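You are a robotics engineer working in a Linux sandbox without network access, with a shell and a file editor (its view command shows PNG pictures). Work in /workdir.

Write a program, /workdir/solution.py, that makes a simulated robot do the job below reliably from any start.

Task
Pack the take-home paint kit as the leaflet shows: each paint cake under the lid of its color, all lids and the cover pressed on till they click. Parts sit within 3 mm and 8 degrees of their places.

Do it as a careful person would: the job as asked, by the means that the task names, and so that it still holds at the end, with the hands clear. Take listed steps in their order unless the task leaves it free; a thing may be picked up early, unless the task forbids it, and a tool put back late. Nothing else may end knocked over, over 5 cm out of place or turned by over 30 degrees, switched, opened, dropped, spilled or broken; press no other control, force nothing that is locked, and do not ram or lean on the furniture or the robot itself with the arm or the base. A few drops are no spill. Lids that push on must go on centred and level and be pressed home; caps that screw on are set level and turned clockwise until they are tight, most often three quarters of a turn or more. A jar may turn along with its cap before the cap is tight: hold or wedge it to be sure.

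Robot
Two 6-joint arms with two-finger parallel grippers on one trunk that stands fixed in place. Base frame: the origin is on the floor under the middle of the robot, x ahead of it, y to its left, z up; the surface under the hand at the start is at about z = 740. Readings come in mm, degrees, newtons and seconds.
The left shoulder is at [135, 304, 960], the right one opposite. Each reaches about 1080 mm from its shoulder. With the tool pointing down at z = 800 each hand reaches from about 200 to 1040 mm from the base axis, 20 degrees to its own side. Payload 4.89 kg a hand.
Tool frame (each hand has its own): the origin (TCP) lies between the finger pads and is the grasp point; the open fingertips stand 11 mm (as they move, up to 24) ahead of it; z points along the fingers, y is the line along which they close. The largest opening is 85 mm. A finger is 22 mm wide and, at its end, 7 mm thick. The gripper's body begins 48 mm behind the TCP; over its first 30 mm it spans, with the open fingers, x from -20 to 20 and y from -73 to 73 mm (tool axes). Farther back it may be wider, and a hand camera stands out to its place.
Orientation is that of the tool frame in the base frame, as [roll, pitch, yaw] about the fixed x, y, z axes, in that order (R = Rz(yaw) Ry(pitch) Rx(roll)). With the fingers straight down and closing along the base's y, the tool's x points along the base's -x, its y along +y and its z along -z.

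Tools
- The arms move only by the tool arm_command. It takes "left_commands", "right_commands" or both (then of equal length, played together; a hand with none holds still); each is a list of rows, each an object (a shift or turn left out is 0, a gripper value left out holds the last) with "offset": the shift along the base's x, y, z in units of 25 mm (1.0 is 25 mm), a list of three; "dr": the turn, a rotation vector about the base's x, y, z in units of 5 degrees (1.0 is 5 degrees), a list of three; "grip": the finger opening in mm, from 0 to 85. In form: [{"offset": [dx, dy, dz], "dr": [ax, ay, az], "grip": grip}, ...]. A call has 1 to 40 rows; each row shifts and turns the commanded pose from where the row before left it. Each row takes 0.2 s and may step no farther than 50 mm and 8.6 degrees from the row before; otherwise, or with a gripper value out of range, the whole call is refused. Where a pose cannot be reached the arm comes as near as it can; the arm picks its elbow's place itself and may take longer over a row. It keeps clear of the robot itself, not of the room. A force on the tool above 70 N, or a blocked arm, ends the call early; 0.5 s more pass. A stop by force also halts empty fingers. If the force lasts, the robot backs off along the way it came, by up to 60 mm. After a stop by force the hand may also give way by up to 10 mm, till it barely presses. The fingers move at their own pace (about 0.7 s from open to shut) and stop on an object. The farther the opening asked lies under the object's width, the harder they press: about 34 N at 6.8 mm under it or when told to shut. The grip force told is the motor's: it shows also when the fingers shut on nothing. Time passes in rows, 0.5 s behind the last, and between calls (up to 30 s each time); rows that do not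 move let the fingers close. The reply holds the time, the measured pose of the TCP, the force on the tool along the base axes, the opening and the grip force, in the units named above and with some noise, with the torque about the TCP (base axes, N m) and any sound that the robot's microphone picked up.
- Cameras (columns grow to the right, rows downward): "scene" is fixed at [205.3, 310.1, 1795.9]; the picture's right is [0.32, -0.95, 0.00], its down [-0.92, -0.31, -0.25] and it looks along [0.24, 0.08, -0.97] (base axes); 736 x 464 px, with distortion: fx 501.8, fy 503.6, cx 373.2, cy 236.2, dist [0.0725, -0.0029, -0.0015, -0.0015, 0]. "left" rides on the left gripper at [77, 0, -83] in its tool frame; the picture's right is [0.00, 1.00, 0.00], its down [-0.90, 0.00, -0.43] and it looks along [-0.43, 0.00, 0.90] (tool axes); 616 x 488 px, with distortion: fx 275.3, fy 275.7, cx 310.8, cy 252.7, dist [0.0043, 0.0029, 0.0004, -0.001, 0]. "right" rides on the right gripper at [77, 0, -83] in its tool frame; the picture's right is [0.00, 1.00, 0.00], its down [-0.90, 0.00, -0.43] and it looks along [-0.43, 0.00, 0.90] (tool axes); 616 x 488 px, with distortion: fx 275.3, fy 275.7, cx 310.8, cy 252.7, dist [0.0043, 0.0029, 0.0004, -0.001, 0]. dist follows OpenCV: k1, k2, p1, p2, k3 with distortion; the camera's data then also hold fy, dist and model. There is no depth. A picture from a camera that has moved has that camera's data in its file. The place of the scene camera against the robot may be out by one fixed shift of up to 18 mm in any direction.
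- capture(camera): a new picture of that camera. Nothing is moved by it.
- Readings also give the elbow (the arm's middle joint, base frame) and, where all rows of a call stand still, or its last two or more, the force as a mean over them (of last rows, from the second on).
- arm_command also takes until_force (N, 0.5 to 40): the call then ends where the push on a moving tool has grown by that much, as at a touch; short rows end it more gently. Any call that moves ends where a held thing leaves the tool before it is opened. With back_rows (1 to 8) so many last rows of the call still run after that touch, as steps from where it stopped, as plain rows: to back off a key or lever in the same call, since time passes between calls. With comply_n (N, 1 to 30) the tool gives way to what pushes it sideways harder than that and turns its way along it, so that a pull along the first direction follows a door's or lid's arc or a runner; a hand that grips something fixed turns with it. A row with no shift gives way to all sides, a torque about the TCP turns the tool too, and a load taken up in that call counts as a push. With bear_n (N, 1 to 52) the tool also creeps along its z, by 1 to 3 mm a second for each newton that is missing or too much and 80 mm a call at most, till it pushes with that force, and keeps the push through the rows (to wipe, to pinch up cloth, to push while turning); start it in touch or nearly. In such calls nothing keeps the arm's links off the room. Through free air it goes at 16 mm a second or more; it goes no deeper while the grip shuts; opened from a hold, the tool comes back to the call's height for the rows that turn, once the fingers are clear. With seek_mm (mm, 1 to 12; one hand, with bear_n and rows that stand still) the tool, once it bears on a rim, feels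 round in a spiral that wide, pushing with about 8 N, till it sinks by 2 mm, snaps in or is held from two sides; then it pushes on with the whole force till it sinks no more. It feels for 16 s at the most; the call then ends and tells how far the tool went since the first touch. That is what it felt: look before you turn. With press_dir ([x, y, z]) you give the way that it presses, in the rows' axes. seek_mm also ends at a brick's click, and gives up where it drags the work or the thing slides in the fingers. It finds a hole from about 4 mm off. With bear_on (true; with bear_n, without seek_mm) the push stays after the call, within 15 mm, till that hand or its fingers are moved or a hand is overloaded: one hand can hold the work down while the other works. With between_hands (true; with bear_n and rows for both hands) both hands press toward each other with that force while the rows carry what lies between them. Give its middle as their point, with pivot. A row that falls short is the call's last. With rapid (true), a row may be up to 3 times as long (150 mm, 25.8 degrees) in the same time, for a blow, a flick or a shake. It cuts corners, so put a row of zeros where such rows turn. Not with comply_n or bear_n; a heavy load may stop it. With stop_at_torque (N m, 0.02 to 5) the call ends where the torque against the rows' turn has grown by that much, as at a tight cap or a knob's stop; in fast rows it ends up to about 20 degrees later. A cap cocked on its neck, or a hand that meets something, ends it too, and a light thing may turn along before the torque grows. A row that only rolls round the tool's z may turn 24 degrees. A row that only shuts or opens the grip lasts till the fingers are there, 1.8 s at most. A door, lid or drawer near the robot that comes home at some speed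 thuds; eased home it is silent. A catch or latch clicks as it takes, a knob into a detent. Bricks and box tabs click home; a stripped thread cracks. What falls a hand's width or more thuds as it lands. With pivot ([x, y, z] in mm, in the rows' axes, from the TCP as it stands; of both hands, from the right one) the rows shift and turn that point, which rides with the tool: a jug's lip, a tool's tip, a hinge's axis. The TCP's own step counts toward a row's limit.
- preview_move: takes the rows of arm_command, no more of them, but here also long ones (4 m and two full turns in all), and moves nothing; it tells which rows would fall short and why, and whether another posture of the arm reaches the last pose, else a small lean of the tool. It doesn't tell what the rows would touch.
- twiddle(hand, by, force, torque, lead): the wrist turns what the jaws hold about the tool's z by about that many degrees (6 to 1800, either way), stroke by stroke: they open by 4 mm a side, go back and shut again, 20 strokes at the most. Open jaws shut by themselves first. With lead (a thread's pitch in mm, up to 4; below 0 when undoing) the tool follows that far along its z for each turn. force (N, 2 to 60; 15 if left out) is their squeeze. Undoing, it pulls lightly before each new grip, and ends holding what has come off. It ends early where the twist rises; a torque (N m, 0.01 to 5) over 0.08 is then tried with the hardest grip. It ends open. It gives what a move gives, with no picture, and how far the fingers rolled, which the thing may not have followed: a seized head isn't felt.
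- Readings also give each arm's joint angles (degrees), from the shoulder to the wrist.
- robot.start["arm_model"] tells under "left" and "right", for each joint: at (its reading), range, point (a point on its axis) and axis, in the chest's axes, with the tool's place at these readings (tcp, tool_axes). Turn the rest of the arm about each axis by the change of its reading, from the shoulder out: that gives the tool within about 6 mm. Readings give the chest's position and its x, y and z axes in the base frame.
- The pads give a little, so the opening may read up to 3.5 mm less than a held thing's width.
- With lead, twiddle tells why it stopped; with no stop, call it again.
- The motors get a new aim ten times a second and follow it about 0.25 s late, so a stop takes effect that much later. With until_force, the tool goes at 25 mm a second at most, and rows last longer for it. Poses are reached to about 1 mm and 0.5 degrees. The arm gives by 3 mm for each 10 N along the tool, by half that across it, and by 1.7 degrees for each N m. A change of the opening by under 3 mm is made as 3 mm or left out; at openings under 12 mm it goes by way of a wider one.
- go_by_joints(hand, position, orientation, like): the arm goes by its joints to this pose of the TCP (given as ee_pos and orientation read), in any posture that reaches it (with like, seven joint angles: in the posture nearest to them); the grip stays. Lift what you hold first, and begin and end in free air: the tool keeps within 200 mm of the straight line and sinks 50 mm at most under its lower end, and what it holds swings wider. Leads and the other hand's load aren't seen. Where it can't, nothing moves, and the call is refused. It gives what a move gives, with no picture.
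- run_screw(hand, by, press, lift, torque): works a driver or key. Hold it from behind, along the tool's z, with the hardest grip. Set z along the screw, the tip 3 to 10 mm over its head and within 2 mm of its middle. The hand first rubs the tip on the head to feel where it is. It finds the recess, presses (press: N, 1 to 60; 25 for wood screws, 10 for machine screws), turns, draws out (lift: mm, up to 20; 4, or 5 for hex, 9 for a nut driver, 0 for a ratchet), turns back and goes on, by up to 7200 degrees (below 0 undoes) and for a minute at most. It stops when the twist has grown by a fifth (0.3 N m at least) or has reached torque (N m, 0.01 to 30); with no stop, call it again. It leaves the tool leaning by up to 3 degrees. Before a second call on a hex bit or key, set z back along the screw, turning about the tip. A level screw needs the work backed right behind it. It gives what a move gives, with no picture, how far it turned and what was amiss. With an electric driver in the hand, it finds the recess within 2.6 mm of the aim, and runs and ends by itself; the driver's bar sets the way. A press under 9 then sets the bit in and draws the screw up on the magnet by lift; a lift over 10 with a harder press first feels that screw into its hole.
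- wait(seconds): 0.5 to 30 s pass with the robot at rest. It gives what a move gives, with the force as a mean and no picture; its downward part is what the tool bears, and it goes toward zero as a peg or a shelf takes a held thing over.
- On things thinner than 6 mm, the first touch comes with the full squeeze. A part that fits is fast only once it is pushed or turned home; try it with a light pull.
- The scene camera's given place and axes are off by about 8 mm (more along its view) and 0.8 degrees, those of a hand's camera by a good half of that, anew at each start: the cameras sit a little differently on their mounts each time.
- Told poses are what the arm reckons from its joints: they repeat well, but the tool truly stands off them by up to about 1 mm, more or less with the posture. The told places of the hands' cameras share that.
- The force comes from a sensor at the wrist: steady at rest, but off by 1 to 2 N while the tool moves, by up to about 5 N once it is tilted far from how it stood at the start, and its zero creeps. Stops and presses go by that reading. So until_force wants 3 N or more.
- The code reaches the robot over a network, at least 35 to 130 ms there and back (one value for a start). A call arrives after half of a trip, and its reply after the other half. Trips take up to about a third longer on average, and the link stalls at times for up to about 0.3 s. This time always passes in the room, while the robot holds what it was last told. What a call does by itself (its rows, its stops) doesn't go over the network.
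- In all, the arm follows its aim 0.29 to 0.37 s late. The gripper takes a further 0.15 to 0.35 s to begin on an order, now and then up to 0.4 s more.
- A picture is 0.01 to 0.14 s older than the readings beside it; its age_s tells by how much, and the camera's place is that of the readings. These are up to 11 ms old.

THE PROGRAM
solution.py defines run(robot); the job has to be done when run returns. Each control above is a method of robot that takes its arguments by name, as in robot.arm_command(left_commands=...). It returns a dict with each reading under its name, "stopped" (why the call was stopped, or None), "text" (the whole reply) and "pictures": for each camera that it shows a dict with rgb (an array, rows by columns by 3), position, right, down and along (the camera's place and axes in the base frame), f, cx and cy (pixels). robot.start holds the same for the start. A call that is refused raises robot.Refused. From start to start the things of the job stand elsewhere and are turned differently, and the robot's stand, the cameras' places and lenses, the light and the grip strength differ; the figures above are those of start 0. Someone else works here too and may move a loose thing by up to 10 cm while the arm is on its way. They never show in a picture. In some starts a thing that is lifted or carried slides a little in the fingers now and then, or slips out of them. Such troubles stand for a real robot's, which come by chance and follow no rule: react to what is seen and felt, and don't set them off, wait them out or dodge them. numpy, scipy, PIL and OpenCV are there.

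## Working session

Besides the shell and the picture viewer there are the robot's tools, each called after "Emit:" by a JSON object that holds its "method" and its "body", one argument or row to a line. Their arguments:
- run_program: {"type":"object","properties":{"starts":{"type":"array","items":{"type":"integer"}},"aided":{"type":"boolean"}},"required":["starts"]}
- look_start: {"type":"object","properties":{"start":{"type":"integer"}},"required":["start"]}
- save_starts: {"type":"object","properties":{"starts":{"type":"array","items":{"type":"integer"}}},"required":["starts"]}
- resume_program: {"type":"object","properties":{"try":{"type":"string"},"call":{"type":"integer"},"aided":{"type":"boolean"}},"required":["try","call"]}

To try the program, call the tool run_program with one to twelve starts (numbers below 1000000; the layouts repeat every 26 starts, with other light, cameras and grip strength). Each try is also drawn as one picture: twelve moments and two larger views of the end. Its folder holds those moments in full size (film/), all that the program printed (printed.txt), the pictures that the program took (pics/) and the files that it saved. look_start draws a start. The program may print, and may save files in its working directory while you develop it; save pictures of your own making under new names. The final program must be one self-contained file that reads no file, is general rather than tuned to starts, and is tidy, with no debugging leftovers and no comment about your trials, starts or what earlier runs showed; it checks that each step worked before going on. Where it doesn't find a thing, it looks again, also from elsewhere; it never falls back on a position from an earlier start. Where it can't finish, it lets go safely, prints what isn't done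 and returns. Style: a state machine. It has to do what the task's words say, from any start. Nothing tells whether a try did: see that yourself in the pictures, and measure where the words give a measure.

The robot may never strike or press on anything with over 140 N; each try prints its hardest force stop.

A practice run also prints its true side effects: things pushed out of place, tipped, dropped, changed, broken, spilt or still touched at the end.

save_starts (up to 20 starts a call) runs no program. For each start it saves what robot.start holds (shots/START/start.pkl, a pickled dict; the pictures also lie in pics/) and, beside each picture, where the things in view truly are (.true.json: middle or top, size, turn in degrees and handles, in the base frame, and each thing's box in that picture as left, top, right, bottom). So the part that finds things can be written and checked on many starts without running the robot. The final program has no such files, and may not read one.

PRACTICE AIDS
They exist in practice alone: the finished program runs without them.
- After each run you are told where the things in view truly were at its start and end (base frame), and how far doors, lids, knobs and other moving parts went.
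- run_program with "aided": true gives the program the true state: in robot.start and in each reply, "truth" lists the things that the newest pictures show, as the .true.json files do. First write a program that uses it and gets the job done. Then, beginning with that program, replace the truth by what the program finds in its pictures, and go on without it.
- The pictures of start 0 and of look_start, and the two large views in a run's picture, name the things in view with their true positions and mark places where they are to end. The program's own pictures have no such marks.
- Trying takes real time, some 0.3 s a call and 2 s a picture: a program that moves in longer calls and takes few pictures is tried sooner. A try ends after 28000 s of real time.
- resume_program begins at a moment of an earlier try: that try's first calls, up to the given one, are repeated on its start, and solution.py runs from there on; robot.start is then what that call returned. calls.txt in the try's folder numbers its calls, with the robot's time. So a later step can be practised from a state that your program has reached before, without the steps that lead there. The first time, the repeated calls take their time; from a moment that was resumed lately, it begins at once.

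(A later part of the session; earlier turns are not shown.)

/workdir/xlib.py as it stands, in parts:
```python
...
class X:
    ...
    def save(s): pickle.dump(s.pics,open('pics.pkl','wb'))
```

Emit:
{"method": "run_program", "body": {
  "starts": [1043,2006,3204,5214,8101,13017,23444,39020,57793,104023,234024,520025]
}}

```text
start 1043: the program ran to its end; ended at 709 s after 387 calls; force stops 0; side effects: none; picture: runs/036_start1043/film.png
truly, at the start (base frame, mm): paint cake middle [547.0, -280.0, 756.0], turned 134.0 degrees; paint cake middle [503.0, -145.0, 766.0], turned 46.0 degrees; paint cake middle [626.0, -54.0, 766.0], turned -51.0 degrees; paint cake middle [722.0, -305.0, 756.0], turned 50.0 degrees; paint cake middle [518.0, 1.0, 759.0], turned -167.0 degrees; paint cake middle [709.0, -70.0, 766.0], turned -108.0 degrees; paint dauber middle [690.0, 83.0, 771.0], turned 173.0 degrees; flower stamp middle [711.0, -162.0, 768.0], turned 91.0 degrees; wooden house middle [880.0, 286.0, 772.0], turned -135.0 degrees; kit brush middle [732.0, 187.0, 759.0], turned 71.0 degrees; paste stick middle [878.0, 446.0, 750.0], turned -145.0 degrees; paint lid middle [532.0, -207.0, 757.0], turned 44.0 degrees; paint lid middle [663.0, -227.0, 757.0], turned 39.0 degrees; paint lid middle [657.0, -8.0, 757.0], turned -139.0 degrees; paint lid middle [767.0, -217.0, 754.0], turned -84.0 degrees; paint lid middle [591.0, -119.0, 757.0], turned -135.0 degrees
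truly, at the end (base frame, mm): paint cake middle [943.0, 91.0, 771.0], turned -70.0 degrees; paint cake middle [908.0, 57.0, 771.0], turned 81.0 degrees; paint cake middle [874.0, 22.0, 771.0], turned -32.0 degrees; paint cake middle [907.0, 127.0, 771.0], turned 117.0 degrees; paint cake middle [873.0, 92.0, 771.0], turned 56.0 degrees; paint cake middle [839.0, 57.0, 771.0], turned -126.0 degrees; paint dauber middle [838.0, -13.0, 776.0], turned 149.0 degrees; flower stamp middle [803.0, 22.0, 773.0], turned 135.0 degrees; wooden house middle [794.0, -21.0, 777.0], turned 135.0 degrees; kit brush middle [843.0, 129.0, 765.0], turned -135.0 degrees; paste stick middle [765.0, 50.0, 768.0], turned -135.0 degrees; paint lid middle [943.0, 91.0, 783.0], turned 86.0 degrees; paint lid middle [908.0, 57.0, 783.0], turned 36.0 degrees; paint lid middle [874.0, 22.0, 783.0], turned -171.0 degrees; paint lid middle [907.0, 127.0, 783.0], turned -30.0 degrees; paint lid middle [873.0, 92.0, 783.0], turned -142.0 degrees
The paint kit is packed.

start 2006: the program ran to its end; ended at 781 s after 421 calls; force stops 0; side effects: none; picture: runs/036_start2006/film.png
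truly, at the start (base frame, mm): paint cake middle [821.0, -88.0, 766.0], turned -5.0 degrees; paint cake middle [930.0, -103.0, 766.0], turned -52.0 degrees; paint cake middle [765.0, -77.0, 766.0], turned 105.0 degrees; paint cake middle [836.0, -281.0, 766.0], turned 119.0 degrees; paint cake middle [965.0, 13.0, 766.0], turned 15.0 degrees; paint cake middle [733.0, -255.0, 766.0], turned 10.0 degrees; paint dauber middle [821.0, -211.0, 771.0], turned -116.0 degrees; flower stamp middle [906.0, -375.0, 754.0], turned 133.0 degrees; wooden house middle [720.0, 275.0, 772.0], turned -90.0 degrees; kit brush middle [909.0, 271.0, 759.0], turned 143.0 degrees; paste stick middle [735.0, 478.0, 762.0], turned 15.0 degrees; paint lid middle [983.0, -270.0, 757.0], turned -149.0 degrees; paint lid middle [674.0, -223.0, 754.0], turned 31.0 degrees; paint lid middle [865.0, -149.0, 757.0], turned -176.0 degrees; paint lid middle [727.0, -132.0, 757.0], turned -14.0 degrees; paint lid middle [908.0, -270.0, 757.0], turned 58.0 degrees
truly, at the end (base frame, mm): paint cake middle [903.0, 182.0, 771.0], turned -11.0 degrees; paint cake middle [902.0, 133.0, 771.0], turned -74.0 degrees; paint cake middle [852.0, 181.0, 771.0], turned 167.0 degrees; paint cake middle [852.0, 132.0, 771.0], turned -3.0 degrees; paint dauber middle [902.0, 34.0, 776.0], turned -109.0 degrees; flower stamp middle [852.0, 34.0, 773.0], turned 90.0 degrees; wooden house middle [877.0, -2.0, 777.0], turned 0.0 degrees; kit brush middle [805.0, 139.0, 765.0], turned -90.0 degrees; paste stick middle [805.0, 27.0, 767.0], turned -90.0 degrees; paint lid middle [903.0, 182.0, 783.0], turned -99.0 degrees; paint lid middle [902.0, 133.0, 783.0], turned -97.0 degrees; paint lid middle [902.0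, 83.0, 783.0], turned -160.0 degrees; paint lid middle [852.0, 181.0, 783.0], turned -31.0 degrees; paint lid middle [852.0, 132.0, 783.0], turned 101.0 degrees; paint lid middle [852.0, 83.0, 783.0], turned 76.0 degrees; case cover middle [855.0, 95.0, 791.0], turned 90.0 degrees
The paint kit is packed.

start 3204: the program ran to its end; ended at 690 s after 376 calls; force stops 0; side effects: none; picture: runs/036_start3204/film.png
truly, at the start (base frame, mm): paint cake middle [611.0, 194.0, 756.0], turned 48.0 degrees; paint cake middle [666.0, 6.0, 766.0], turned 123.0 degrees; paint cake middle [687.0, -151.0, 766.0], turned 155.0 degrees; paint cake middle [511.0, -188.0, 766.0], turned -34.0 degrees; paint cake middle [716.0, 208.0, 766.0], turned 31.0 degrees; paint cake middle [452.0, 32.0, 756.0], turned 51.0 degrees; paint dauber middle [670.0, -221.0, 771.0], turned -180.0 degrees; flower stamp middle [629.0, -177.0, 768.0], turned -29.0 degrees; wooden house middle [845.0, 322.0, 772.0], turned -135.0 degrees; kit brush middle [746.0, 252.0, 759.0], turned 144.0 degrees; paste stick middle [969.0, 442.0, 762.0], turned -15.0 degrees; paint lid middle [427.0, -115.0, 755.0], turned 93.0 degrees; paint lid middle [614.0, -21.0, 757.0], turned -64.0 degrees; paint lid middle [581.0, 122.0, 754.0], turned -134.0 degrees; paint lid middle [566.0, 64.0, 757.0], turned -137.0 degrees; paint lid middle [576.0, -91.0, 757.0], turned -25.0 degrees
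truly, at the end (base frame, mm): paint cake middle [908.0, 128.0, 771.0], turned -33.0 degrees; paint cake middle [873.0, 94.0, 771.0], turned 152.0 degrees; paint cake middle [838.0, 58.0, 771.0], turned 168.0 degrees; paint cake middle [872.0, 163.0, 771.0], turned 4.0 degrees; paint cake middle [838.0, 129.0, 771.0], turned 33.0 degrees; paint cake middle [803.0, 94.0, 771.0], turned -140.0 degrees; paint dauber middle [804.0, 24.0, 776.0], turned -125.0 degrees; flower stamp middle [768.0, 60.0, 773.0], turned 45.0 degrees; wooden house middle [760.0, 16.0, 777.0], turned 135.0 degrees; kit brush middle [809.0, 167.0, 765.0], turned -135.0 degrees; paste stick middle [730.0, 88.0, 767.0], turned -135.0 degrees; paint lid middle [908.0, 128.0, 783.0], turned -138.0 degrees; paint lid middle [873.0, 94.0, 783.0], turned -41.0 degrees; paint lid middle [838.0, 58.0, 783.0], turned -1.0 degrees; paint lid middle [872.0, 163.0, 783.0], turned -8.0 degrees; paint lid middle [838.0, 129.0, 783.0], turned 24.0 degrees
The paint kit is packed.

start 5214: the program ran to its end; ended at 741 s after 405 calls; force stops 0; side effects: none; picture: runs/036_start5214/film.png
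truly, at the start (base frame, mm): paint cake middle [507.0, -78.0, 759.0], turned 152.0 degrees; paint cake middle [771.0, -243.0, 766.0], turned -130.0 degrees; paint cake middle [725.0, -49.0, 766.0], turned -64.0 degrees; paint cake middle [709.0, -218.0, 766.0], turned 35.0 degrees; paint cake middle [717.0, 105.0, 766.0], turned -151.0 degrees; paint cake middle [617.0, -94.0, 766.0], turned 136.0 degrees; paint dauber middle [731.0, -290.0, 771.0], turned -109.0 degrees; flower stamp middle [614.0, -259.0, 768.0], turned 120.0 degrees; wooden house middle [916.0, 251.0, 772.0], turned -135.0 degrees; kit brush middle [808.0, 164.0, 759.0], turned 16.0 degrees; paste stick middle [1027.0, 358.0, 762.0], turned -84.0 degrees; paint lid middle [494.0, -186.0, 753.0], turned -3.0 degrees; paint lid middle [675.0, 12.0, 757.0], turned 61.0 degrees; paint lid middle [555.0, -38.0, 752.0], turned 19.0 degrees; paint lid middle [693.0, -344.0, 757.0], turned 104.0 degrees; paint lid middle [783.0, -123.0, 757.0], turned -49.0 degrees
truly, at the end (base frame, mm): paint cake middle [978.0, 55.0, 771.0], turned 30.0 degrees; paint cake middle [944.0, 21.0, 771.0], turned -86.0 degrees; paint cake middle [909.0, -14.0, 771.0], turned -58.0 degrees; paint cake middle [908.0, 56.0, 771.0], turned -140.0 degrees; paint cake middle [873.0, 21.0, 771.0], turned 154.0 degrees; paint dauber middle [874.0, -49.0, 776.0], turned -86.0 degrees; flower stamp middle [839.0, -14.0, 773.0], turned -135.0 degrees; wooden house middle [829.0, -57.0, 777.0], turned 135.0 degrees; kit brush middle [879.0, 94.0, 765.0], turned -135.0 degrees; paste stick middle [801.0, 15.0, 767.0], turned -134.0 degrees; paint lid middle [978.0, 55.0, 783.0], turned 136.0 degrees; paint lid middle [944.0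, 21.0, 783.0], turned 94.0 degrees; paint lid middle [909.0, -14.0, 783.0], turned 165.0 degrees; paint lid middle [942.0, 90.0, 783.0], turned 135.0 degrees; paint lid middle [908.0, 56.0, 783.0], turned -20.0 degrees; paint lid middle [873.0, 21.0, 783.0], turned -85.0 degrees
The paint kit is packed.

start 8101: the program ran to its end; ended at 726 s after 404 calls; force stops 0; side effects: none; picture: runs/036_start8101/film.png
truly, at the start (base frame, mm): paint cake middle [297.0, 162.0, 756.0], turned 94.0 degrees; paint cake middle [395.0, 405.0, 766.0], turned -95.0 degrees; paint cake middle [622.0, 207.0, 766.0], turned -34.0 degrees; paint cake middle [592.0, 87.0, 756.0], turned 0.0 degrees; paint cake middle [487.0, 378.0, 766.0], turned -77.0 degrees; paint cake middle [357.0, 240.0, 766.0], turned -167.0 degrees; paint dauber middle [576.0, 390.0, 771.0], turned -133.0 degrees; flower stamp middle [555.0, 78.0, 754.0], turned 108.0 degrees; wooden house middle [370.0, 725.0, 772.0], turned -90.0 degrees; kit brush middle [355.0, 488.0, 760.0], turned 119.0 degrees; paste stick middle [390.0, 900.0, 762.0], turned -155.0 degrees; paint lid middle [400.0, 152.0, 757.0], turned -75.0 degrees; paint lid middle [517.0, 258.0, 757.0], turned 147.0 degrees; paint lid middle [621.0, 487.0, 757.0], turned -82.0 degrees; paint lid middle [341.0, 334.0, 757.0], turned -146.0 degrees; paint lid middle [455.0, 293.0, 757.0], turned 66.0 degrees
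truly, at the end (base frame, mm): paint cake middle [552.0, 631.0, 771.0], turned 105.0 degrees; paint cake middle [552.0, 582.0, 771.0], turned -70.0 degrees; paint cake middle [502.0, 631.0, 771.0], turned -170.0 degrees; paint cake middle [502.0, 582.0, 771.0], turned -38.0 degrees; paint cake middle [502.0, 533.0, 771.0], turned -127.0 degrees; paint dauber middle [552.0, 484.0, 776.0], turned -93.0 degrees; flower stamp middle [502.0, 484.0, 773.0], turned 90.0 degrees; wooden house middle [526.0, 447.0, 777.0], turned -179.0 degrees; kit brush middle [454.0, 588.0, 764.0], turned -90.0 degrees; paste stick middle [455.0, 477.0, 767.0], turned -90.0 degrees; paint lid middle [552.0, 631.0, 783.0], turned -4.0 degrees; paint lid middle [552.0, 582.0, 783.0], turned -162.0 degrees; paint lid middle [552.0, 533.0, 783.0], turned -57.0 degrees; paint lid middle [502.0, 631.0, 783.0], turned -32.0 degrees; paint lid middle [502.0, 582.0, 783.0], turned -169.0 degrees; paint lid middle [502.0, 533.0, 783.0], turned -12.0 degrees
The paint kit is packed.

start 13017: the program ran to its end; ended at 737 s after 405 calls; force stops 0; side effects: none; picture: runs/036_start13017/film.png
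truly, at the start (base frame, mm): paint cake middle [752.0, -82.0, 766.0], turned 161.0 degrees; paint cake middle [642.0, 20.0, 766.0], turned -98.0 degrees; paint cake middle [683.0, -133.0, 766.0], turned -4.0 degrees; paint cake middle [527.0, 33.0, 756.0], turned 47.0 degrees; paint cake middle [644.0, -301.0, 766.0], turned 2.0 degrees; paint cake middle [546.0, -89.0, 766.0], turned 13.0 degrees; paint dauber middle [827.0, -121.0, 771.0], turned 47.0 degrees; flower stamp middle [791.0, -244.0, 754.0], turned 96.0 degrees; wooden house middle [880.0, 286.0, 772.0], turned -135.0 degrees; kit brush middle [760.0, 152.0, 765.0], turned -135.0 degrees; paste stick middle [996.0, 434.0, 762.0], turned 154.0 degrees; paint lid middle [615.0, -61.0, 757.0], turned 130.0 degrees; paint lid middle [654.0, 111.0, 757.0], turned -115.0 degrees; paint lid middle [441.0, -91.0, 755.0], turned 50.0 degrees; paint lid middle [711.0, -260.0, 757.0], turned 40.0 degrees; paint lid middle [700.0, 173.0, 754.0], turned 86.0 degrees
truly, at the end (base frame, mm): paint cake middle [943.0, 91.0, 771.0], turned -180.0 degrees; paint cake middle [909.0, 56.0, 771.0], turned -78.0 degrees; paint cake middle [874.0, 21.0, 771.0], turned 20.0 degrees; paint cake middle [908.0, 126.0, 771.0], turned 102.0 degrees; paint cake middle [873.0, 91.0, 771.0], turned 51.0 degrees; paint cake middle [839.0, 57.0, 771.0], turned 30.0 degrees; paint dauber middle [839.0, -13.0, 776.0], turned 51.0 degrees; flower stamp middle [804.0, 22.0, 773.0], turned 45.0 degrees; wooden house middle [795.0, -22.0, 777.0], turned 135.0 degrees; kit brush middle [844.0, 129.0, 764.0], turned -135.0 degrees; paste stick middle [765.0, 50.0, 767.0], turned -135.0 degrees; paint lid middle [943.0, 91.0, 783.0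], turned 167.0 degrees; paint lid middle [909.0, 56.0, 783.0], turned -96.0 degrees; paint lid middle [874.0, 21.0, 783.0], turned -168.0 degrees; paint lid middle [908.0, 126.0, 783.0], turned 79.0 degrees; paint lid middle [873.0, 91.0, 783.0], turned 150.0 degrees
The paint kit is packed.

start 23444: the program ran to its end; ended at 849 s after 432 calls; force stops 0; side effects: none; picture: runs/036_start23444/film.png
truly, at the start (base frame, mm): paint cake middle [611.0, -412.0, 766.0], turned -173.0 degrees; paint cake middle [580.0, -175.0, 766.0], turned -122.0 degrees; paint cake middle [639.0, -260.0, 766.0], turned 98.0 degrees; paint cake middle [518.0, -204.0, 766.0], turned -122.0 degrees; paint cake middle [703.0, -180.0, 766.0], turned -135.0 degrees; paint cake middle [535.0, -381.0, 759.0], turned -38.0 degrees; paint dauber middle [740.0, -271.0, 771.0], turned -151.0 degrees; flower stamp middle [697.0, -374.0, 763.0], turned 8.0 degrees; wooden house middle [845.0, 180.0, 772.0], turned -135.0 degrees; kit brush middle [677.0, 80.0, 758.0], turned 158.0 degrees; paste stick middle [937.0, 301.0, 762.0], turned -50.0 degrees; paint lid middle [660.0, -320.0, 757.0], turned 55.0 degrees; paint lid middle [612.0, 14.0, 754.0], turned -147.0 degrees; paint lid middle [608.0, -107.0, 757.0], turned 76.0 degrees; paint lid middle [536.0, -64.0, 754.0], turned -67.0 degrees; paint lid middle [483.0, -149.0, 757.0], turned -125.0 degrees
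truly, at the end (base frame, mm): paint cake middle [908.0, -16.0, 771.0], turned -124.0 degrees; paint cake middle [873.0, -50.0, 771.0], turned -121.0 degrees; paint cake middle [838.0, -85.0, 771.0], turned 101.0 degrees; paint cake middle [838.0, -15.0, 771.0], turned -145.0 degrees; paint cake middle [803.0, -50.0, 771.0], turned -80.0 degrees; paint dauber middle [803.0, -121.0, 776.0], turned -134.0 degrees; flower stamp middle [769.0, -85.0, 773.0], turned 135.0 degrees; wooden house middle [759.0, -128.0, 777.0], turned 135.0 degrees; kit brush middle [808.0, 22.0, 765.0], turned -135.0 degrees; paste stick middle [730.0, -56.0, 767.0], turned -135.0 degrees; paint lid middle [908.0, -16.0, 783.0], turned 72.0 degrees; paint lid middle [873.0, -50.0, 783.0], turned 75.0 degrees; paint lid middle [838.0, -85.0, 783.0], turned 63.0 degrees; paint lid middle [872.0, 19.0, 783.0], turned 180.0 degrees; paint lid middle [838.0, -15.0, 783.0], turned -119.0 degrees; paint lid middle [803.0, -50.0, 783.0], turned 169.0 degrees
The paint kit is packed.

start 39020: the program ran to its end; ended at 711 s after 386 calls; force stops 0; side effects: none; picture: runs/036_start39020/film.png
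truly, at the start (base frame, mm): paint cake middle [850.0, -24.0, 766.0], turned -52.0 degrees; paint cake middle [657.0, 229.0, 756.0], turned -138.0 degrees; paint cake middle [399.0, -105.0, 760.0], turned -76.0 degrees; paint cake middle [626.0, -142.0, 766.0], turned 145.0 degrees; paint cake middle [654.0, 117.0, 766.0], turned 27.0 degrees; paint cake middle [504.0, -50.0, 766.0], turned 30.0 degrees; paint dauber middle [728.0, -119.0, 771.0], turned 1.0 degrees; flower stamp middle [706.0, -20.0, 768.0], turned 92.0 degrees; wooden house middle [845.0, 322.0, 772.0], turned -135.0 degrees; kit brush middle [756.0, 217.0, 765.0], turned -134.0 degrees; paste stick middle [943.0, 453.0, 762.0], turned -86.0 degrees; paint lid middle [685.0, -165.0, 757.0], turned -22.0 degrees; paint lid middle [663.0, -65.0, 757.0], turned 67.0 degrees; paint lid middle [610.0, -235.0, 757.0], turned -136.0 degrees; paint lid middle [472.0, -3.0, 757.0], turned 49.0 degrees; paint lid middle [518.0, -215.0, 752.0], turned -11.0 degrees
truly, at the end (base frame, mm): paint cake middle [907.0, 128.0, 771.0], turned -19.0 degrees; paint cake middle [873.0, 92.0, 771.0], turned 15.0 degrees; paint cake middle [839.0, 58.0, 771.0], turned 22.0 degrees; paint cake middle [872.0, 163.0, 771.0], turned -178.0 degrees; paint cake middle [838.0, 128.0, 771.0], turned 50.0 degrees; paint cake middle [803.0, 93.0, 771.0], turned 44.0 degrees; paint dauber middle [804.0, 23.0, 776.0], turned 33.0 degrees; flower stamp middle [769.0, 59.0, 773.0], turned 135.0 degrees; wooden house middle [760.0, 14.0, 777.0], turned 135.0 degrees; kit brush middle [807.0, 165.0, 764.0], turned -135.0 degrees; paste stick middle [730.0, 87.0, 767.0], turned -135.0 degrees; paint lid middle [907.0, 128.0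, 783.0], turned 11.0 degrees; paint lid middle [873.0, 92.0, 783.0], turned 78.0 degrees; paint lid middle [839.0, 58.0, 783.0], turned -171.0 degrees; paint lid middle [873.0, 162.0, 784.0], turned 92.0 degrees; paint lid middle [838.0, 128.0, 783.0], turned 126.0 degrees
The paint kit is packed.

start 57793: the program ran to its end; ended at 687 s after 388 calls; force stops 0; side effects: none; picture: runs/036_start57793/film.png
truly, at the start (base frame, mm): paint cake middle [354.0, 427.0, 766.0], turned 76.0 degrees; paint cake middle [295.0, 520.0, 756.0], turned 86.0 degrees; paint cake middle [611.0, 372.0, 766.0], turned 168.0 degrees; paint cake middle [502.0, 137.0, 766.0], turned 84.0 degrees; paint cake middle [380.0, 155.0, 766.0], turned 65.0 degrees; paint cake middle [586.0, 108.0, 760.0], turned 83.0 degrees; paint dauber middle [537.0, 287.0, 771.0], turned -10.0 degrees; flower stamp middle [638.0, 274.0, 768.0], turned 102.0 degrees; wooden house middle [370.0, 725.0, 772.0], turned -90.0 degrees; kit brush middle [316.0, 614.0, 757.0], turned 179.0 degrees; paste stick middle [365.0, 658.0, 762.0], turned 179.0 degrees; paint lid middle [336.0, 275.0, 757.0], turned 49.0 degrees; paint lid middle [585.0, 226.0, 757.0], turned -169.0 degrees; paint lid middle [322.0, 190.0, 753.0], turned -130.0 degrees; paint lid middle [453.0, 300.0, 757.0], turned -76.0 degrees; paint lid middle [436.0, 359.0, 757.0], turned 169.0 degrees
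truly, at the end (base frame, mm): paint cake middle [552.0, 583.0, 771.0], turned 55.0 degrees; paint cake middle [502.0, 632.0, 771.0], turned 142.0 degrees; paint dauber middle [551.0, 485.0, 776.0], turned 51.0 degrees; flower stamp middle [502.0, 484.0, 773.0], turned 180.0 degrees; wooden house middle [527.0, 448.0, 777.0], turned -180.0 degrees; kit brush middle [455.0, 589.0, 764.0], turned -90.0 degrees; paste stick middle [454.0, 478.0, 768.0], turned -90.0 degrees; paint lid middle [552.0, 632.0, 783.0], turned 97.0 degrees; paint lid middle [552.0, 583.0, 783.0], turned -116.0 degrees; paint lid middle [552.0, 534.0, 783.0], turned -106.0 degrees; paint lid middle [502.0, 632.0, 783.0], turned -13.0 degrees; paint lid middle [502.0, 582.0, 783.0], turned -149.0 degrees; paint lid middle [502.0, 534.0, 783.0], turned 82.0 degrees; case cover middle [504.0, 546.0, 791.0], turned 90.0 degrees; kit case middle [504.0, 546.0, 761.0], turned -90.0 degrees; paint kit board middle [485.0, 545.0, 751.0], turned -90.0 degrees
The paint kit is packed.

start 104023: the program ran to its end; ended at 696 s after 401 calls; force stops 0; side effects: none; picture: runs/036_start104023/film.png
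truly, at the start (base frame, mm): paint cake middle [528.0, -41.0, 766.0], turned -32.0 degrees; paint cake middle [764.0, 312.0, 766.0], turned -68.0 degrees; paint cake middle [521.0, 118.0, 766.0], turned 42.0 degrees; paint cake middle [384.0, -122.0, 756.0], turned 135.0 degrees; paint cake middle [490.0, -2.0, 766.0], turned 176.0 degrees; paint cake middle [564.0, 163.0, 766.0], turned 71.0 degrees; paint dauber middle [454.0, -161.0, 764.0], turned -140.0 degrees; flower stamp middle [677.0, 11.0, 768.0], turned 38.0 degrees; wooden house middle [810.0, 357.0, 772.0], turned -135.0 degrees; kit brush middle [623.0, 206.0, 759.0], turned -44.0 degrees; paste stick middle [956.0, 194.0, 762.0], turned 34.0 degrees; paint lid middle [534.0, -138.0, 757.0], turned 68.0 degrees; paint lid middle [361.0, -26.0, 753.0], turned -81.0 degrees; paint lid middle [602.0, 67.0, 757.0], turned -19.0 degrees; paint lid middle [441.0, -48.0, 757.0], turned 147.0 degrees; paint lid middle [574.0, -83.0, 757.0], turned -69.0 degrees
truly, at the end (base frame, mm): paint cake middle [872.0, 163.0, 771.0], turned 4.0 degrees; paint cake middle [838.0, 128.0, 771.0], turned -63.0 degrees; paint cake middle [803.0, 94.0, 771.0], turned 53.0 degrees; paint cake middle [837.0, 198.0, 771.0], turned 170.0 degrees; paint cake middle [802.0, 163.0, 771.0], turned -149.0 degrees; paint cake middle [768.0, 129.0, 771.0], turned 65.0 degrees; paint dauber middle [768.0, 60.0, 776.0], turned -2.0 degrees; flower stamp middle [733.0, 94.0, 773.0], turned 135.0 degrees; wooden house middle [724.0, 50.0, 777.0], turned 135.0 degrees; kit brush middle [773.0, 201.0, 764.0], turned -135.0 degrees; paste stick middle [695.0, 123.0, 767.0], turned -135.0 degrees; paint lid middle [872.0, 163.0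, 783.0], turned 106.0 degrees; paint lid middle [838.0, 128.0, 783.0], turned -43.0 degrees; paint lid middle [803.0, 94.0, 783.0], turned -94.0 degrees; paint lid middle [837.0, 198.0, 783.0], turned -154.0 degrees; paint lid middle [802.0, 163.0, 783.0], turned -26.0 degrees
The paint kit is packed.

start 234024: the program ran to its end; ended at 751 s after 418 calls; force stops 0; side effects: none; picture: runs/036_start234024/film.png
truly, at the start (base frame, mm): paint cake middle [295.0, 223.0, 756.0], turned -84.0 degrees; paint cake middle [518.0, 369.0, 766.0], turned 6.0 degrees; paint cake middle [617.0, 425.0, 766.0], turned 105.0 degrees; paint cake middle [393.0, 155.0, 766.0], turned -25.0 degrees; paint cake middle [332.0, 590.0, 766.0], turned -30.0 degrees; paint cake middle [479.0, 266.0, 766.0], turned -27.0 degrees; paint dauber middle [289.0, 303.0, 756.0], turned 89.0 degrees; flower stamp middle [555.0, 273.0, 768.0], turned 19.0 degrees; wooden house middle [370.0, 725.0, 772.0], turned -90.0 degrees; kit brush middle [380.0, 545.0, 765.0], turned -90.0 degrees; paste stick middle [351.0, 887.0, 762.0], turned -68.0 degrees; paint lid middle [594.0, 213.0, 757.0], turned -87.0 degrees; paint lid middle [389.0, 305.0, 757.0], turned -45.0 degrees; paint lid middle [414.0, 219.0, 757.0], turned -66.0 degrees; paint lid middle [320.0, 419.0, 753.0], turned -166.0 degrees; paint lid middle [536.0, 197.0, 757.0], turned 111.0 degrees
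truly, at the end (base frame, mm): paint cake middle [551.0, 582.0, 771.0], turned 40.0 degrees; paint cake middle [552.0, 533.0, 771.0], turned 116.0 degrees; paint cake middle [502.0, 631.0, 771.0], turned 36.0 degrees; paint dauber middle [551.0, 484.0, 776.0], turned 79.0 degrees; flower stamp middle [501.0, 484.0, 773.0], turned 90.0 degrees; wooden house middle [525.0, 447.0, 777.0], turned -179.0 degrees; kit brush middle [454.0, 587.0, 765.0], turned -90.0 degrees; paste stick middle [455.0, 476.0, 767.0], turned -90.0 degrees; paint lid middle [551.0, 631.0, 783.0], turned -27.0 degrees; paint lid middle [551.0, 582.0, 783.0], turned -5.0 degrees; paint lid middle [552.0, 533.0, 783.0], turned -16.0 degrees; paint lid middle [502.0, 631.0, 783.0], turned -126.0 degrees; paint lid middle [501.0, 582.0, 783.0], turned 180.0 degrees; paint lid middle [501.0, 532.0, 783.0], turned 92.0 degrees; case cover middle [504.0, 545.0, 791.0], turned -90.0 degrees; kit case middle [504.0, 545.0, 761.0], turned -90.0 degrees
The paint kit is packed.

start 520025: the program ran to its end; ended at 887 s after 456 calls; force stops 0; side effects: none; picture: runs/036_start520025/film.png
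truly, at the start (base frame, mm): paint cake middle [604.0, -35.0, 766.0], turned -135.0 degrees; paint cake middle [626.0, 139.0, 766.0], turned -42.0 degrees; paint cake middle [673.0, -280.0, 756.0], turned -132.0 degrees; paint cake middle [427.0, -155.0, 756.0], turned -46.0 degrees; paint cake middle [725.0, -51.0, 766.0], turned 134.0 degrees; paint cake middle [516.0, -167.0, 766.0], turned 48.0 degrees; paint dauber middle [810.0, -66.0, 771.0], turned -40.0 degrees; flower stamp middle [507.0, -26.0, 768.0], turned 158.0 degrees; wooden house middle [845.0, 322.0, 772.0], turned -135.0 degrees; kit brush middle [757.0, 262.0, 759.0], turned -122.0 degrees; paste stick middle [959.0, 405.0, 762.0], turned -48.0 degrees; paint lid middle [404.0, -55.0, 755.0], turned -10.0 degrees; paint lid middle [535.0, 31.0, 757.0], turned 177.0 degrees; paint lid middle [661.0, -12.0, 757.0], turned 85.0 degrees; paint lid middle [584.0, 93.0, 757.0], turned 135.0 degrees; paint lid middle [596.0, -234.0, 757.0], turned 46.0 degrees
truly, at the end (base frame, mm): paint cake middle [905.0, 132.0, 771.0], turned -122.0 degrees; paint cake middle [870.0, 97.0, 771.0], turned -55.0 degrees; paint cake middle [835.0, 62.0, 771.0], turned -138.0 degrees; paint cake middle [868.0, 168.0, 771.0], turned -31.0 degrees; paint cake middle [834.0, 132.0, 771.0], turned 124.0 degrees; paint cake middle [800.0, 97.0, 771.0], turned 33.0 degrees; paint dauber middle [801.0, 27.0, 776.0], turned -58.0 degrees; flower stamp middle [766.0, 63.0, 773.0], turned 45.0 degrees; wooden house middle [757.0, 19.0, 777.0], turned 136.0 degrees; kit brush middle [804.0, 169.0, 765.0], turned -135.0 degrees; paste stick middle [727.0, 91.0, 768.0], turned -135.0 degrees; paint lid middle [905.0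, 132.0, 783.0], turned 30.0 degrees; paint lid middle [870.0, 97.0, 783.0], turned -162.0 degrees; paint lid middle [835.0, 62.0, 783.0], turned 21.0 degrees; paint lid middle [868.0, 168.0, 784.0], turned 62.0 degrees; paint lid middle [834.0, 132.0, 783.0], turned 106.0 degrees
The paint kit is packed.
```

```bash
cd /workdir && ls runs/036_start1043 runs/036_start1043/film; python -c "
from PIL import Image
print(Image.open('runs/036_start1043/film.png').size)
import glob
for f in sorted(glob.glob('runs/036_start1043/film/*'))[-3:]: print(f,Image.open(f).size)
"; for r in runs/036_*; do echo $r $(ls $r/pics/*.png | wc -l) $(cat $r/printed.txt); done; ls runs/036_start1043/pics | tail -8
```

```text
runs/036_start1043:
calls.txt
film
film.png
pics
printed.txt
solution.py

runs/036_start1043/film:
00_0s.png
01_23s.png
02_51s.png
03_91s.png
04_135s.png
05_170s.png
06_213s.png
07_270s.png
08_335s.png
09_469s.png
10_578s.png
11_709s.png
(1280, 1000)
runs/036_start1043/film/09_469s.png (640, 400)
runs/036_start1043/film/10_578s.png (640, 400)
runs/036_start1043/film/11_709s.png (640, 400)
runs/036_start104023 114 The paint kit is packed.
runs/036_start1043 110 The paint kit is packed.
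runs/036_start13017 115 The paint kit is packed.
runs/036_start2006 120 The paint kit is packed.
runs/036_start234024 120 The paint kit is packed.
runs/036_start23444 127 The paint kit is packed.
runs/036_start3204 107 The paint kit is packed.
runs/036_start39020 109 The paint kit is packed.
runs/036_start520025 138 The paint kit is packed.
runs/036_start5214 115 The paint kit is packed.
runs/036_start57793 106 The paint kit is packed.
runs/036_start8101 114 The paint kit is packed.
414_left.json
414_left.png
416_left.json
416_left.png
422_left.json
422_left.png
428_left.json
428_left.png
```

View /workdir/runs/036_start520025/film.png

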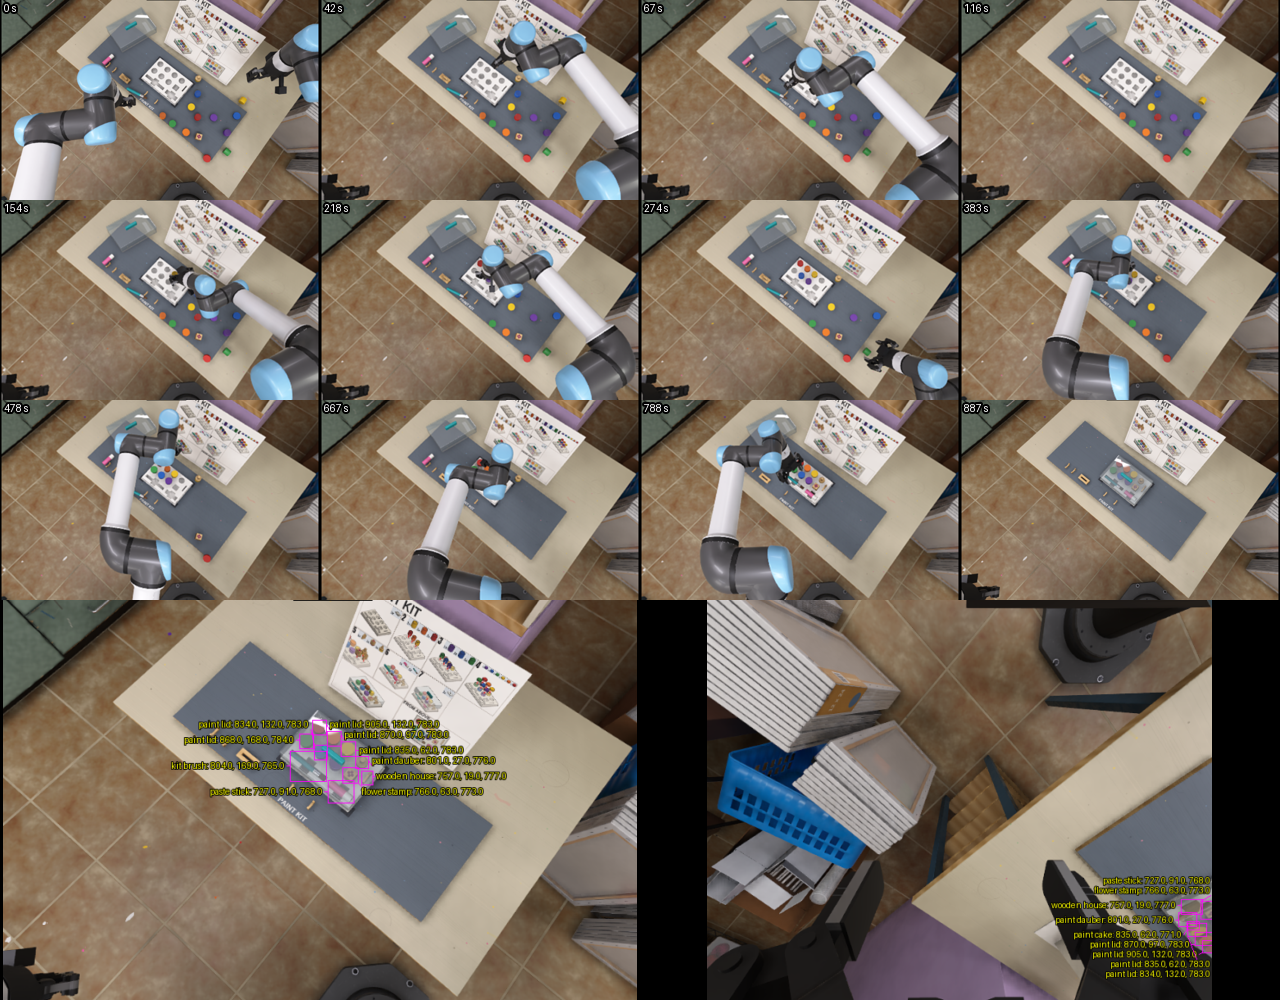

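```bash
cd /workdir && cat > endm.py <<'E'
import sys,glob,json,re,numpy as np
from PIL import Image,ImageDraw
runs=sorted(glob.glob('runs/%s_start*'%sys.argv[1]),key=lambda r:int(r.split('start')[1]))
def sheet(pick,name,w=400,h=317):
    S=Image.new('RGB',(4*w,3*h))
    for i,r in enumerate(runs):
        f=pick(r); im=Image.open(f).convert('RGB').resize((w,h),Image.LANCZOS); ImageDraw.Draw(im).text((3,3),r.split('start')[1]+' '+f.split('/')[-1],fill=(255,255,0)); S.paste(im,(i%4*w,i//4*h))
    S.save(name)
pics=lambda r:sorted(glob.glob(r+'/pics/*.png'))
sheet(lambda r:pics(r)[-1],'v/a.png')
sheet(lambda r:sorted(glob.glob(r+'/film/*.png'))[-1],'v/b.png',400,250)
E
python endm.py 036
```

```text
(no output)
```

View /workdir/v/a.png

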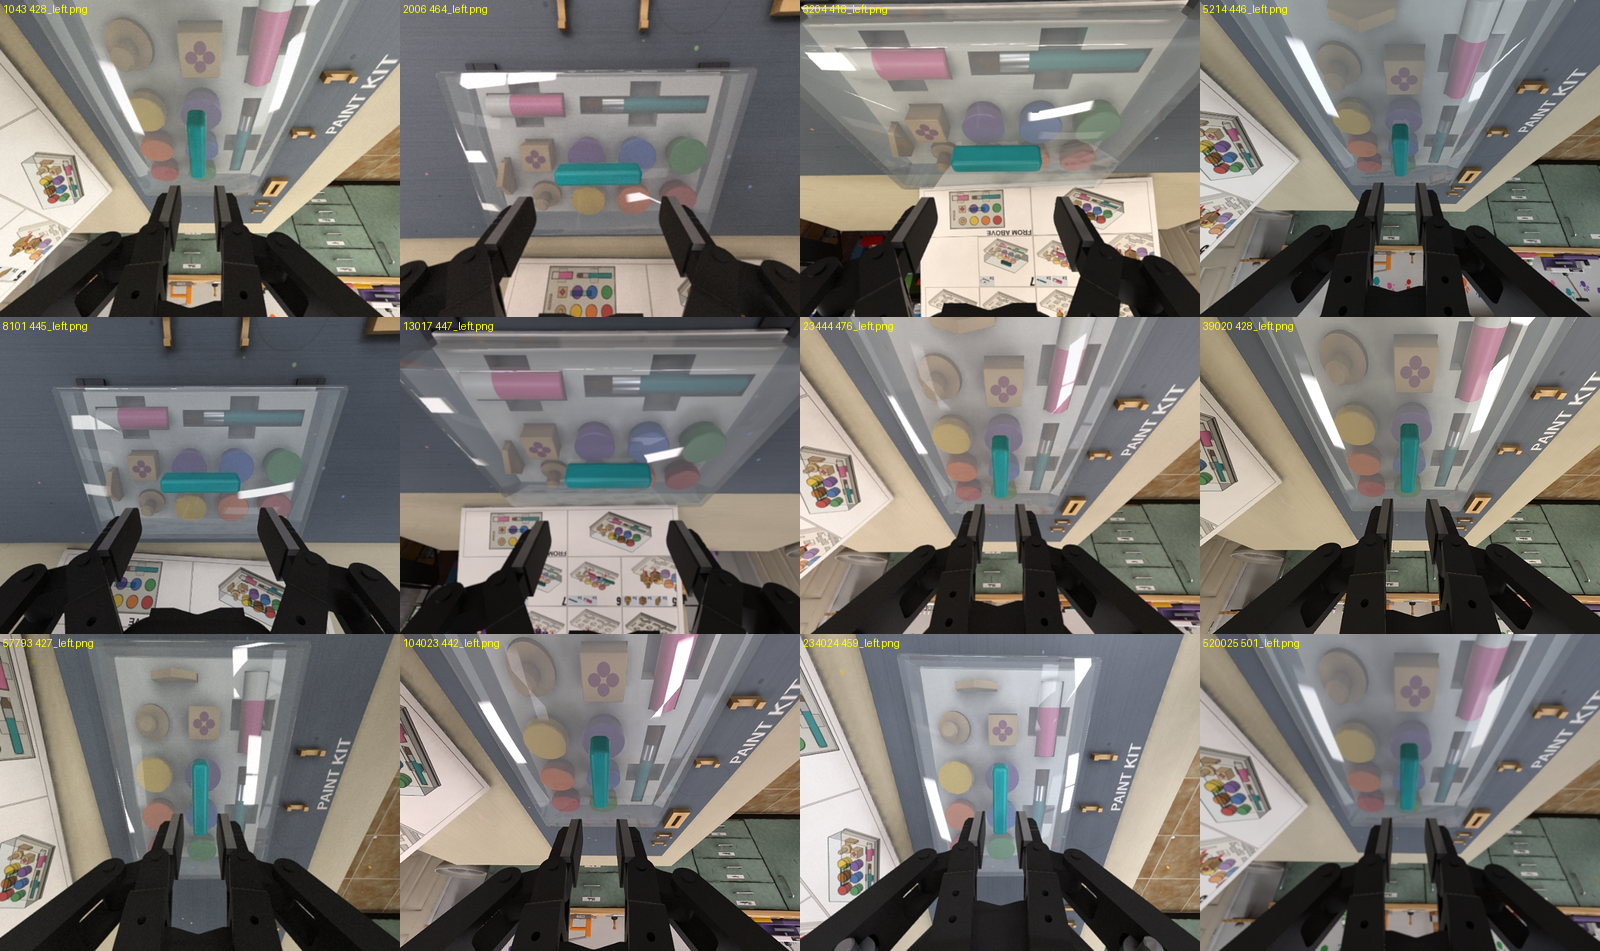

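View /workdir/v/b.png

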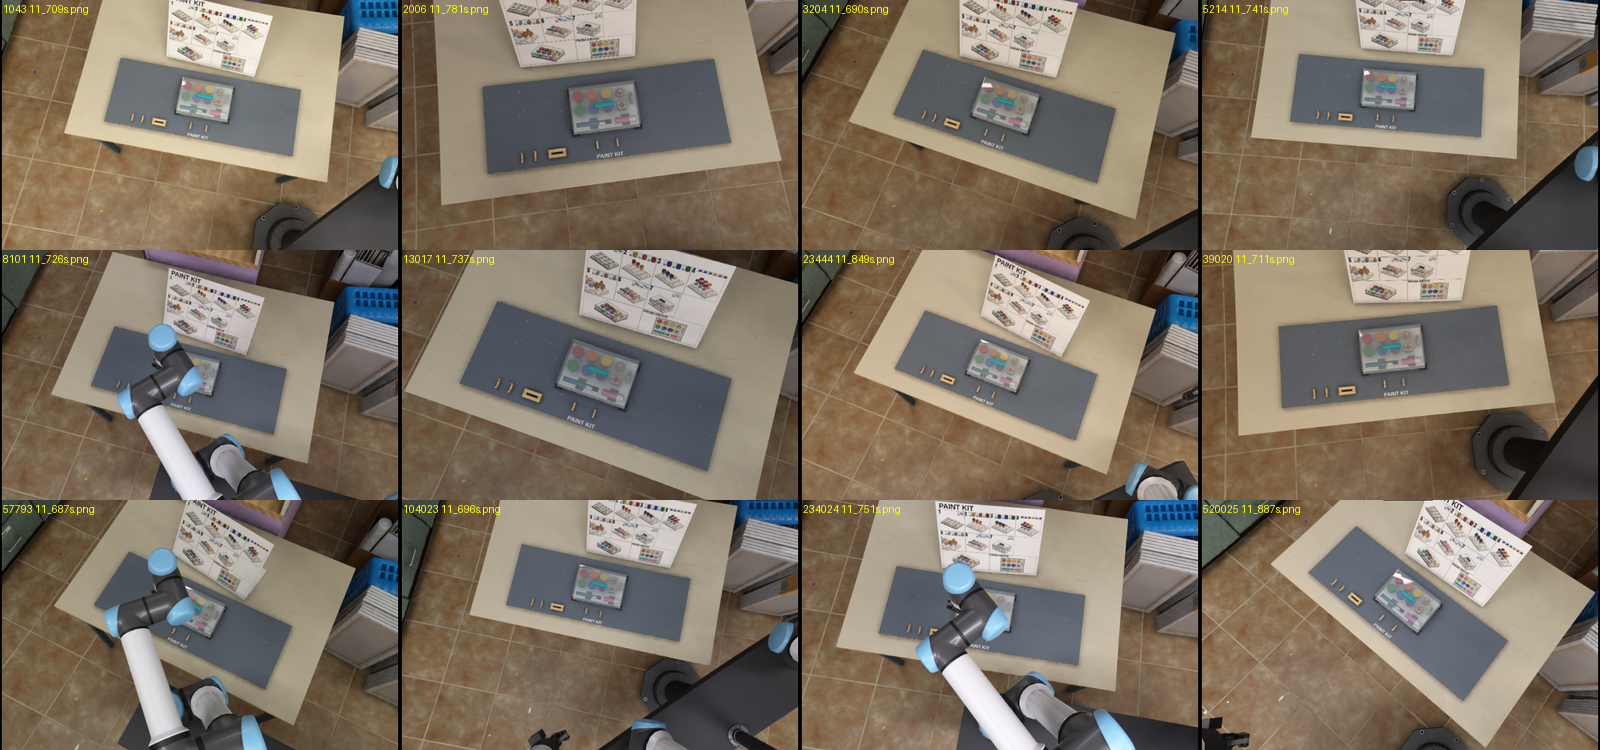

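```bash
cd /workdir && cat runs/036_start1043/pics/428_left.json | head -c 900; echo; cat > cs.py <<'E'
import sys,glob
from PIL import Image,ImageDraw
r=sys.argv[1]; a,b=int(sys.argv[2]),int(sys.argv[3]); P=[f for f in sorted(glob.glob('runs/%s/pics/*.png'%r)) if a<=int(f.split('/')[-1][:3])<=b]
n=int(sys.argv[4]) if len(sys.argv)>4 else 12; w=1900//n; h=w*488//616
S=Image.new('RGB',(n*w,-(-len(P)//n)*h))
for i,f in enumerate(P):
    im=Image.open(f).convert('RGB').resize((w,h),Image.LANCZOS); ImageDraw.Draw(im).text((2,1),f.split('/')[-1][:5],fill=(255,255,0)); S.paste(im,(i%n*w,i//n*h))
S.save('v/a.png')
E
python cs.py 036_start520025 60 999
```

```text
{"position": [762.5, -19.2, 911.2], "right": [-0.7039, 0.7103, 0.0005], "down": [0.4052, 0.4009, 0.8216], "along": [0.5834, 0.5786, -0.57], "f": 275.3, "cx": 310.8, "cy": 252.7, "fy": 275.7, "dist": [0.0043, 0.0029, 0.0004, -0.001, 0], "model": "radial", "age_s": 0.052}
```

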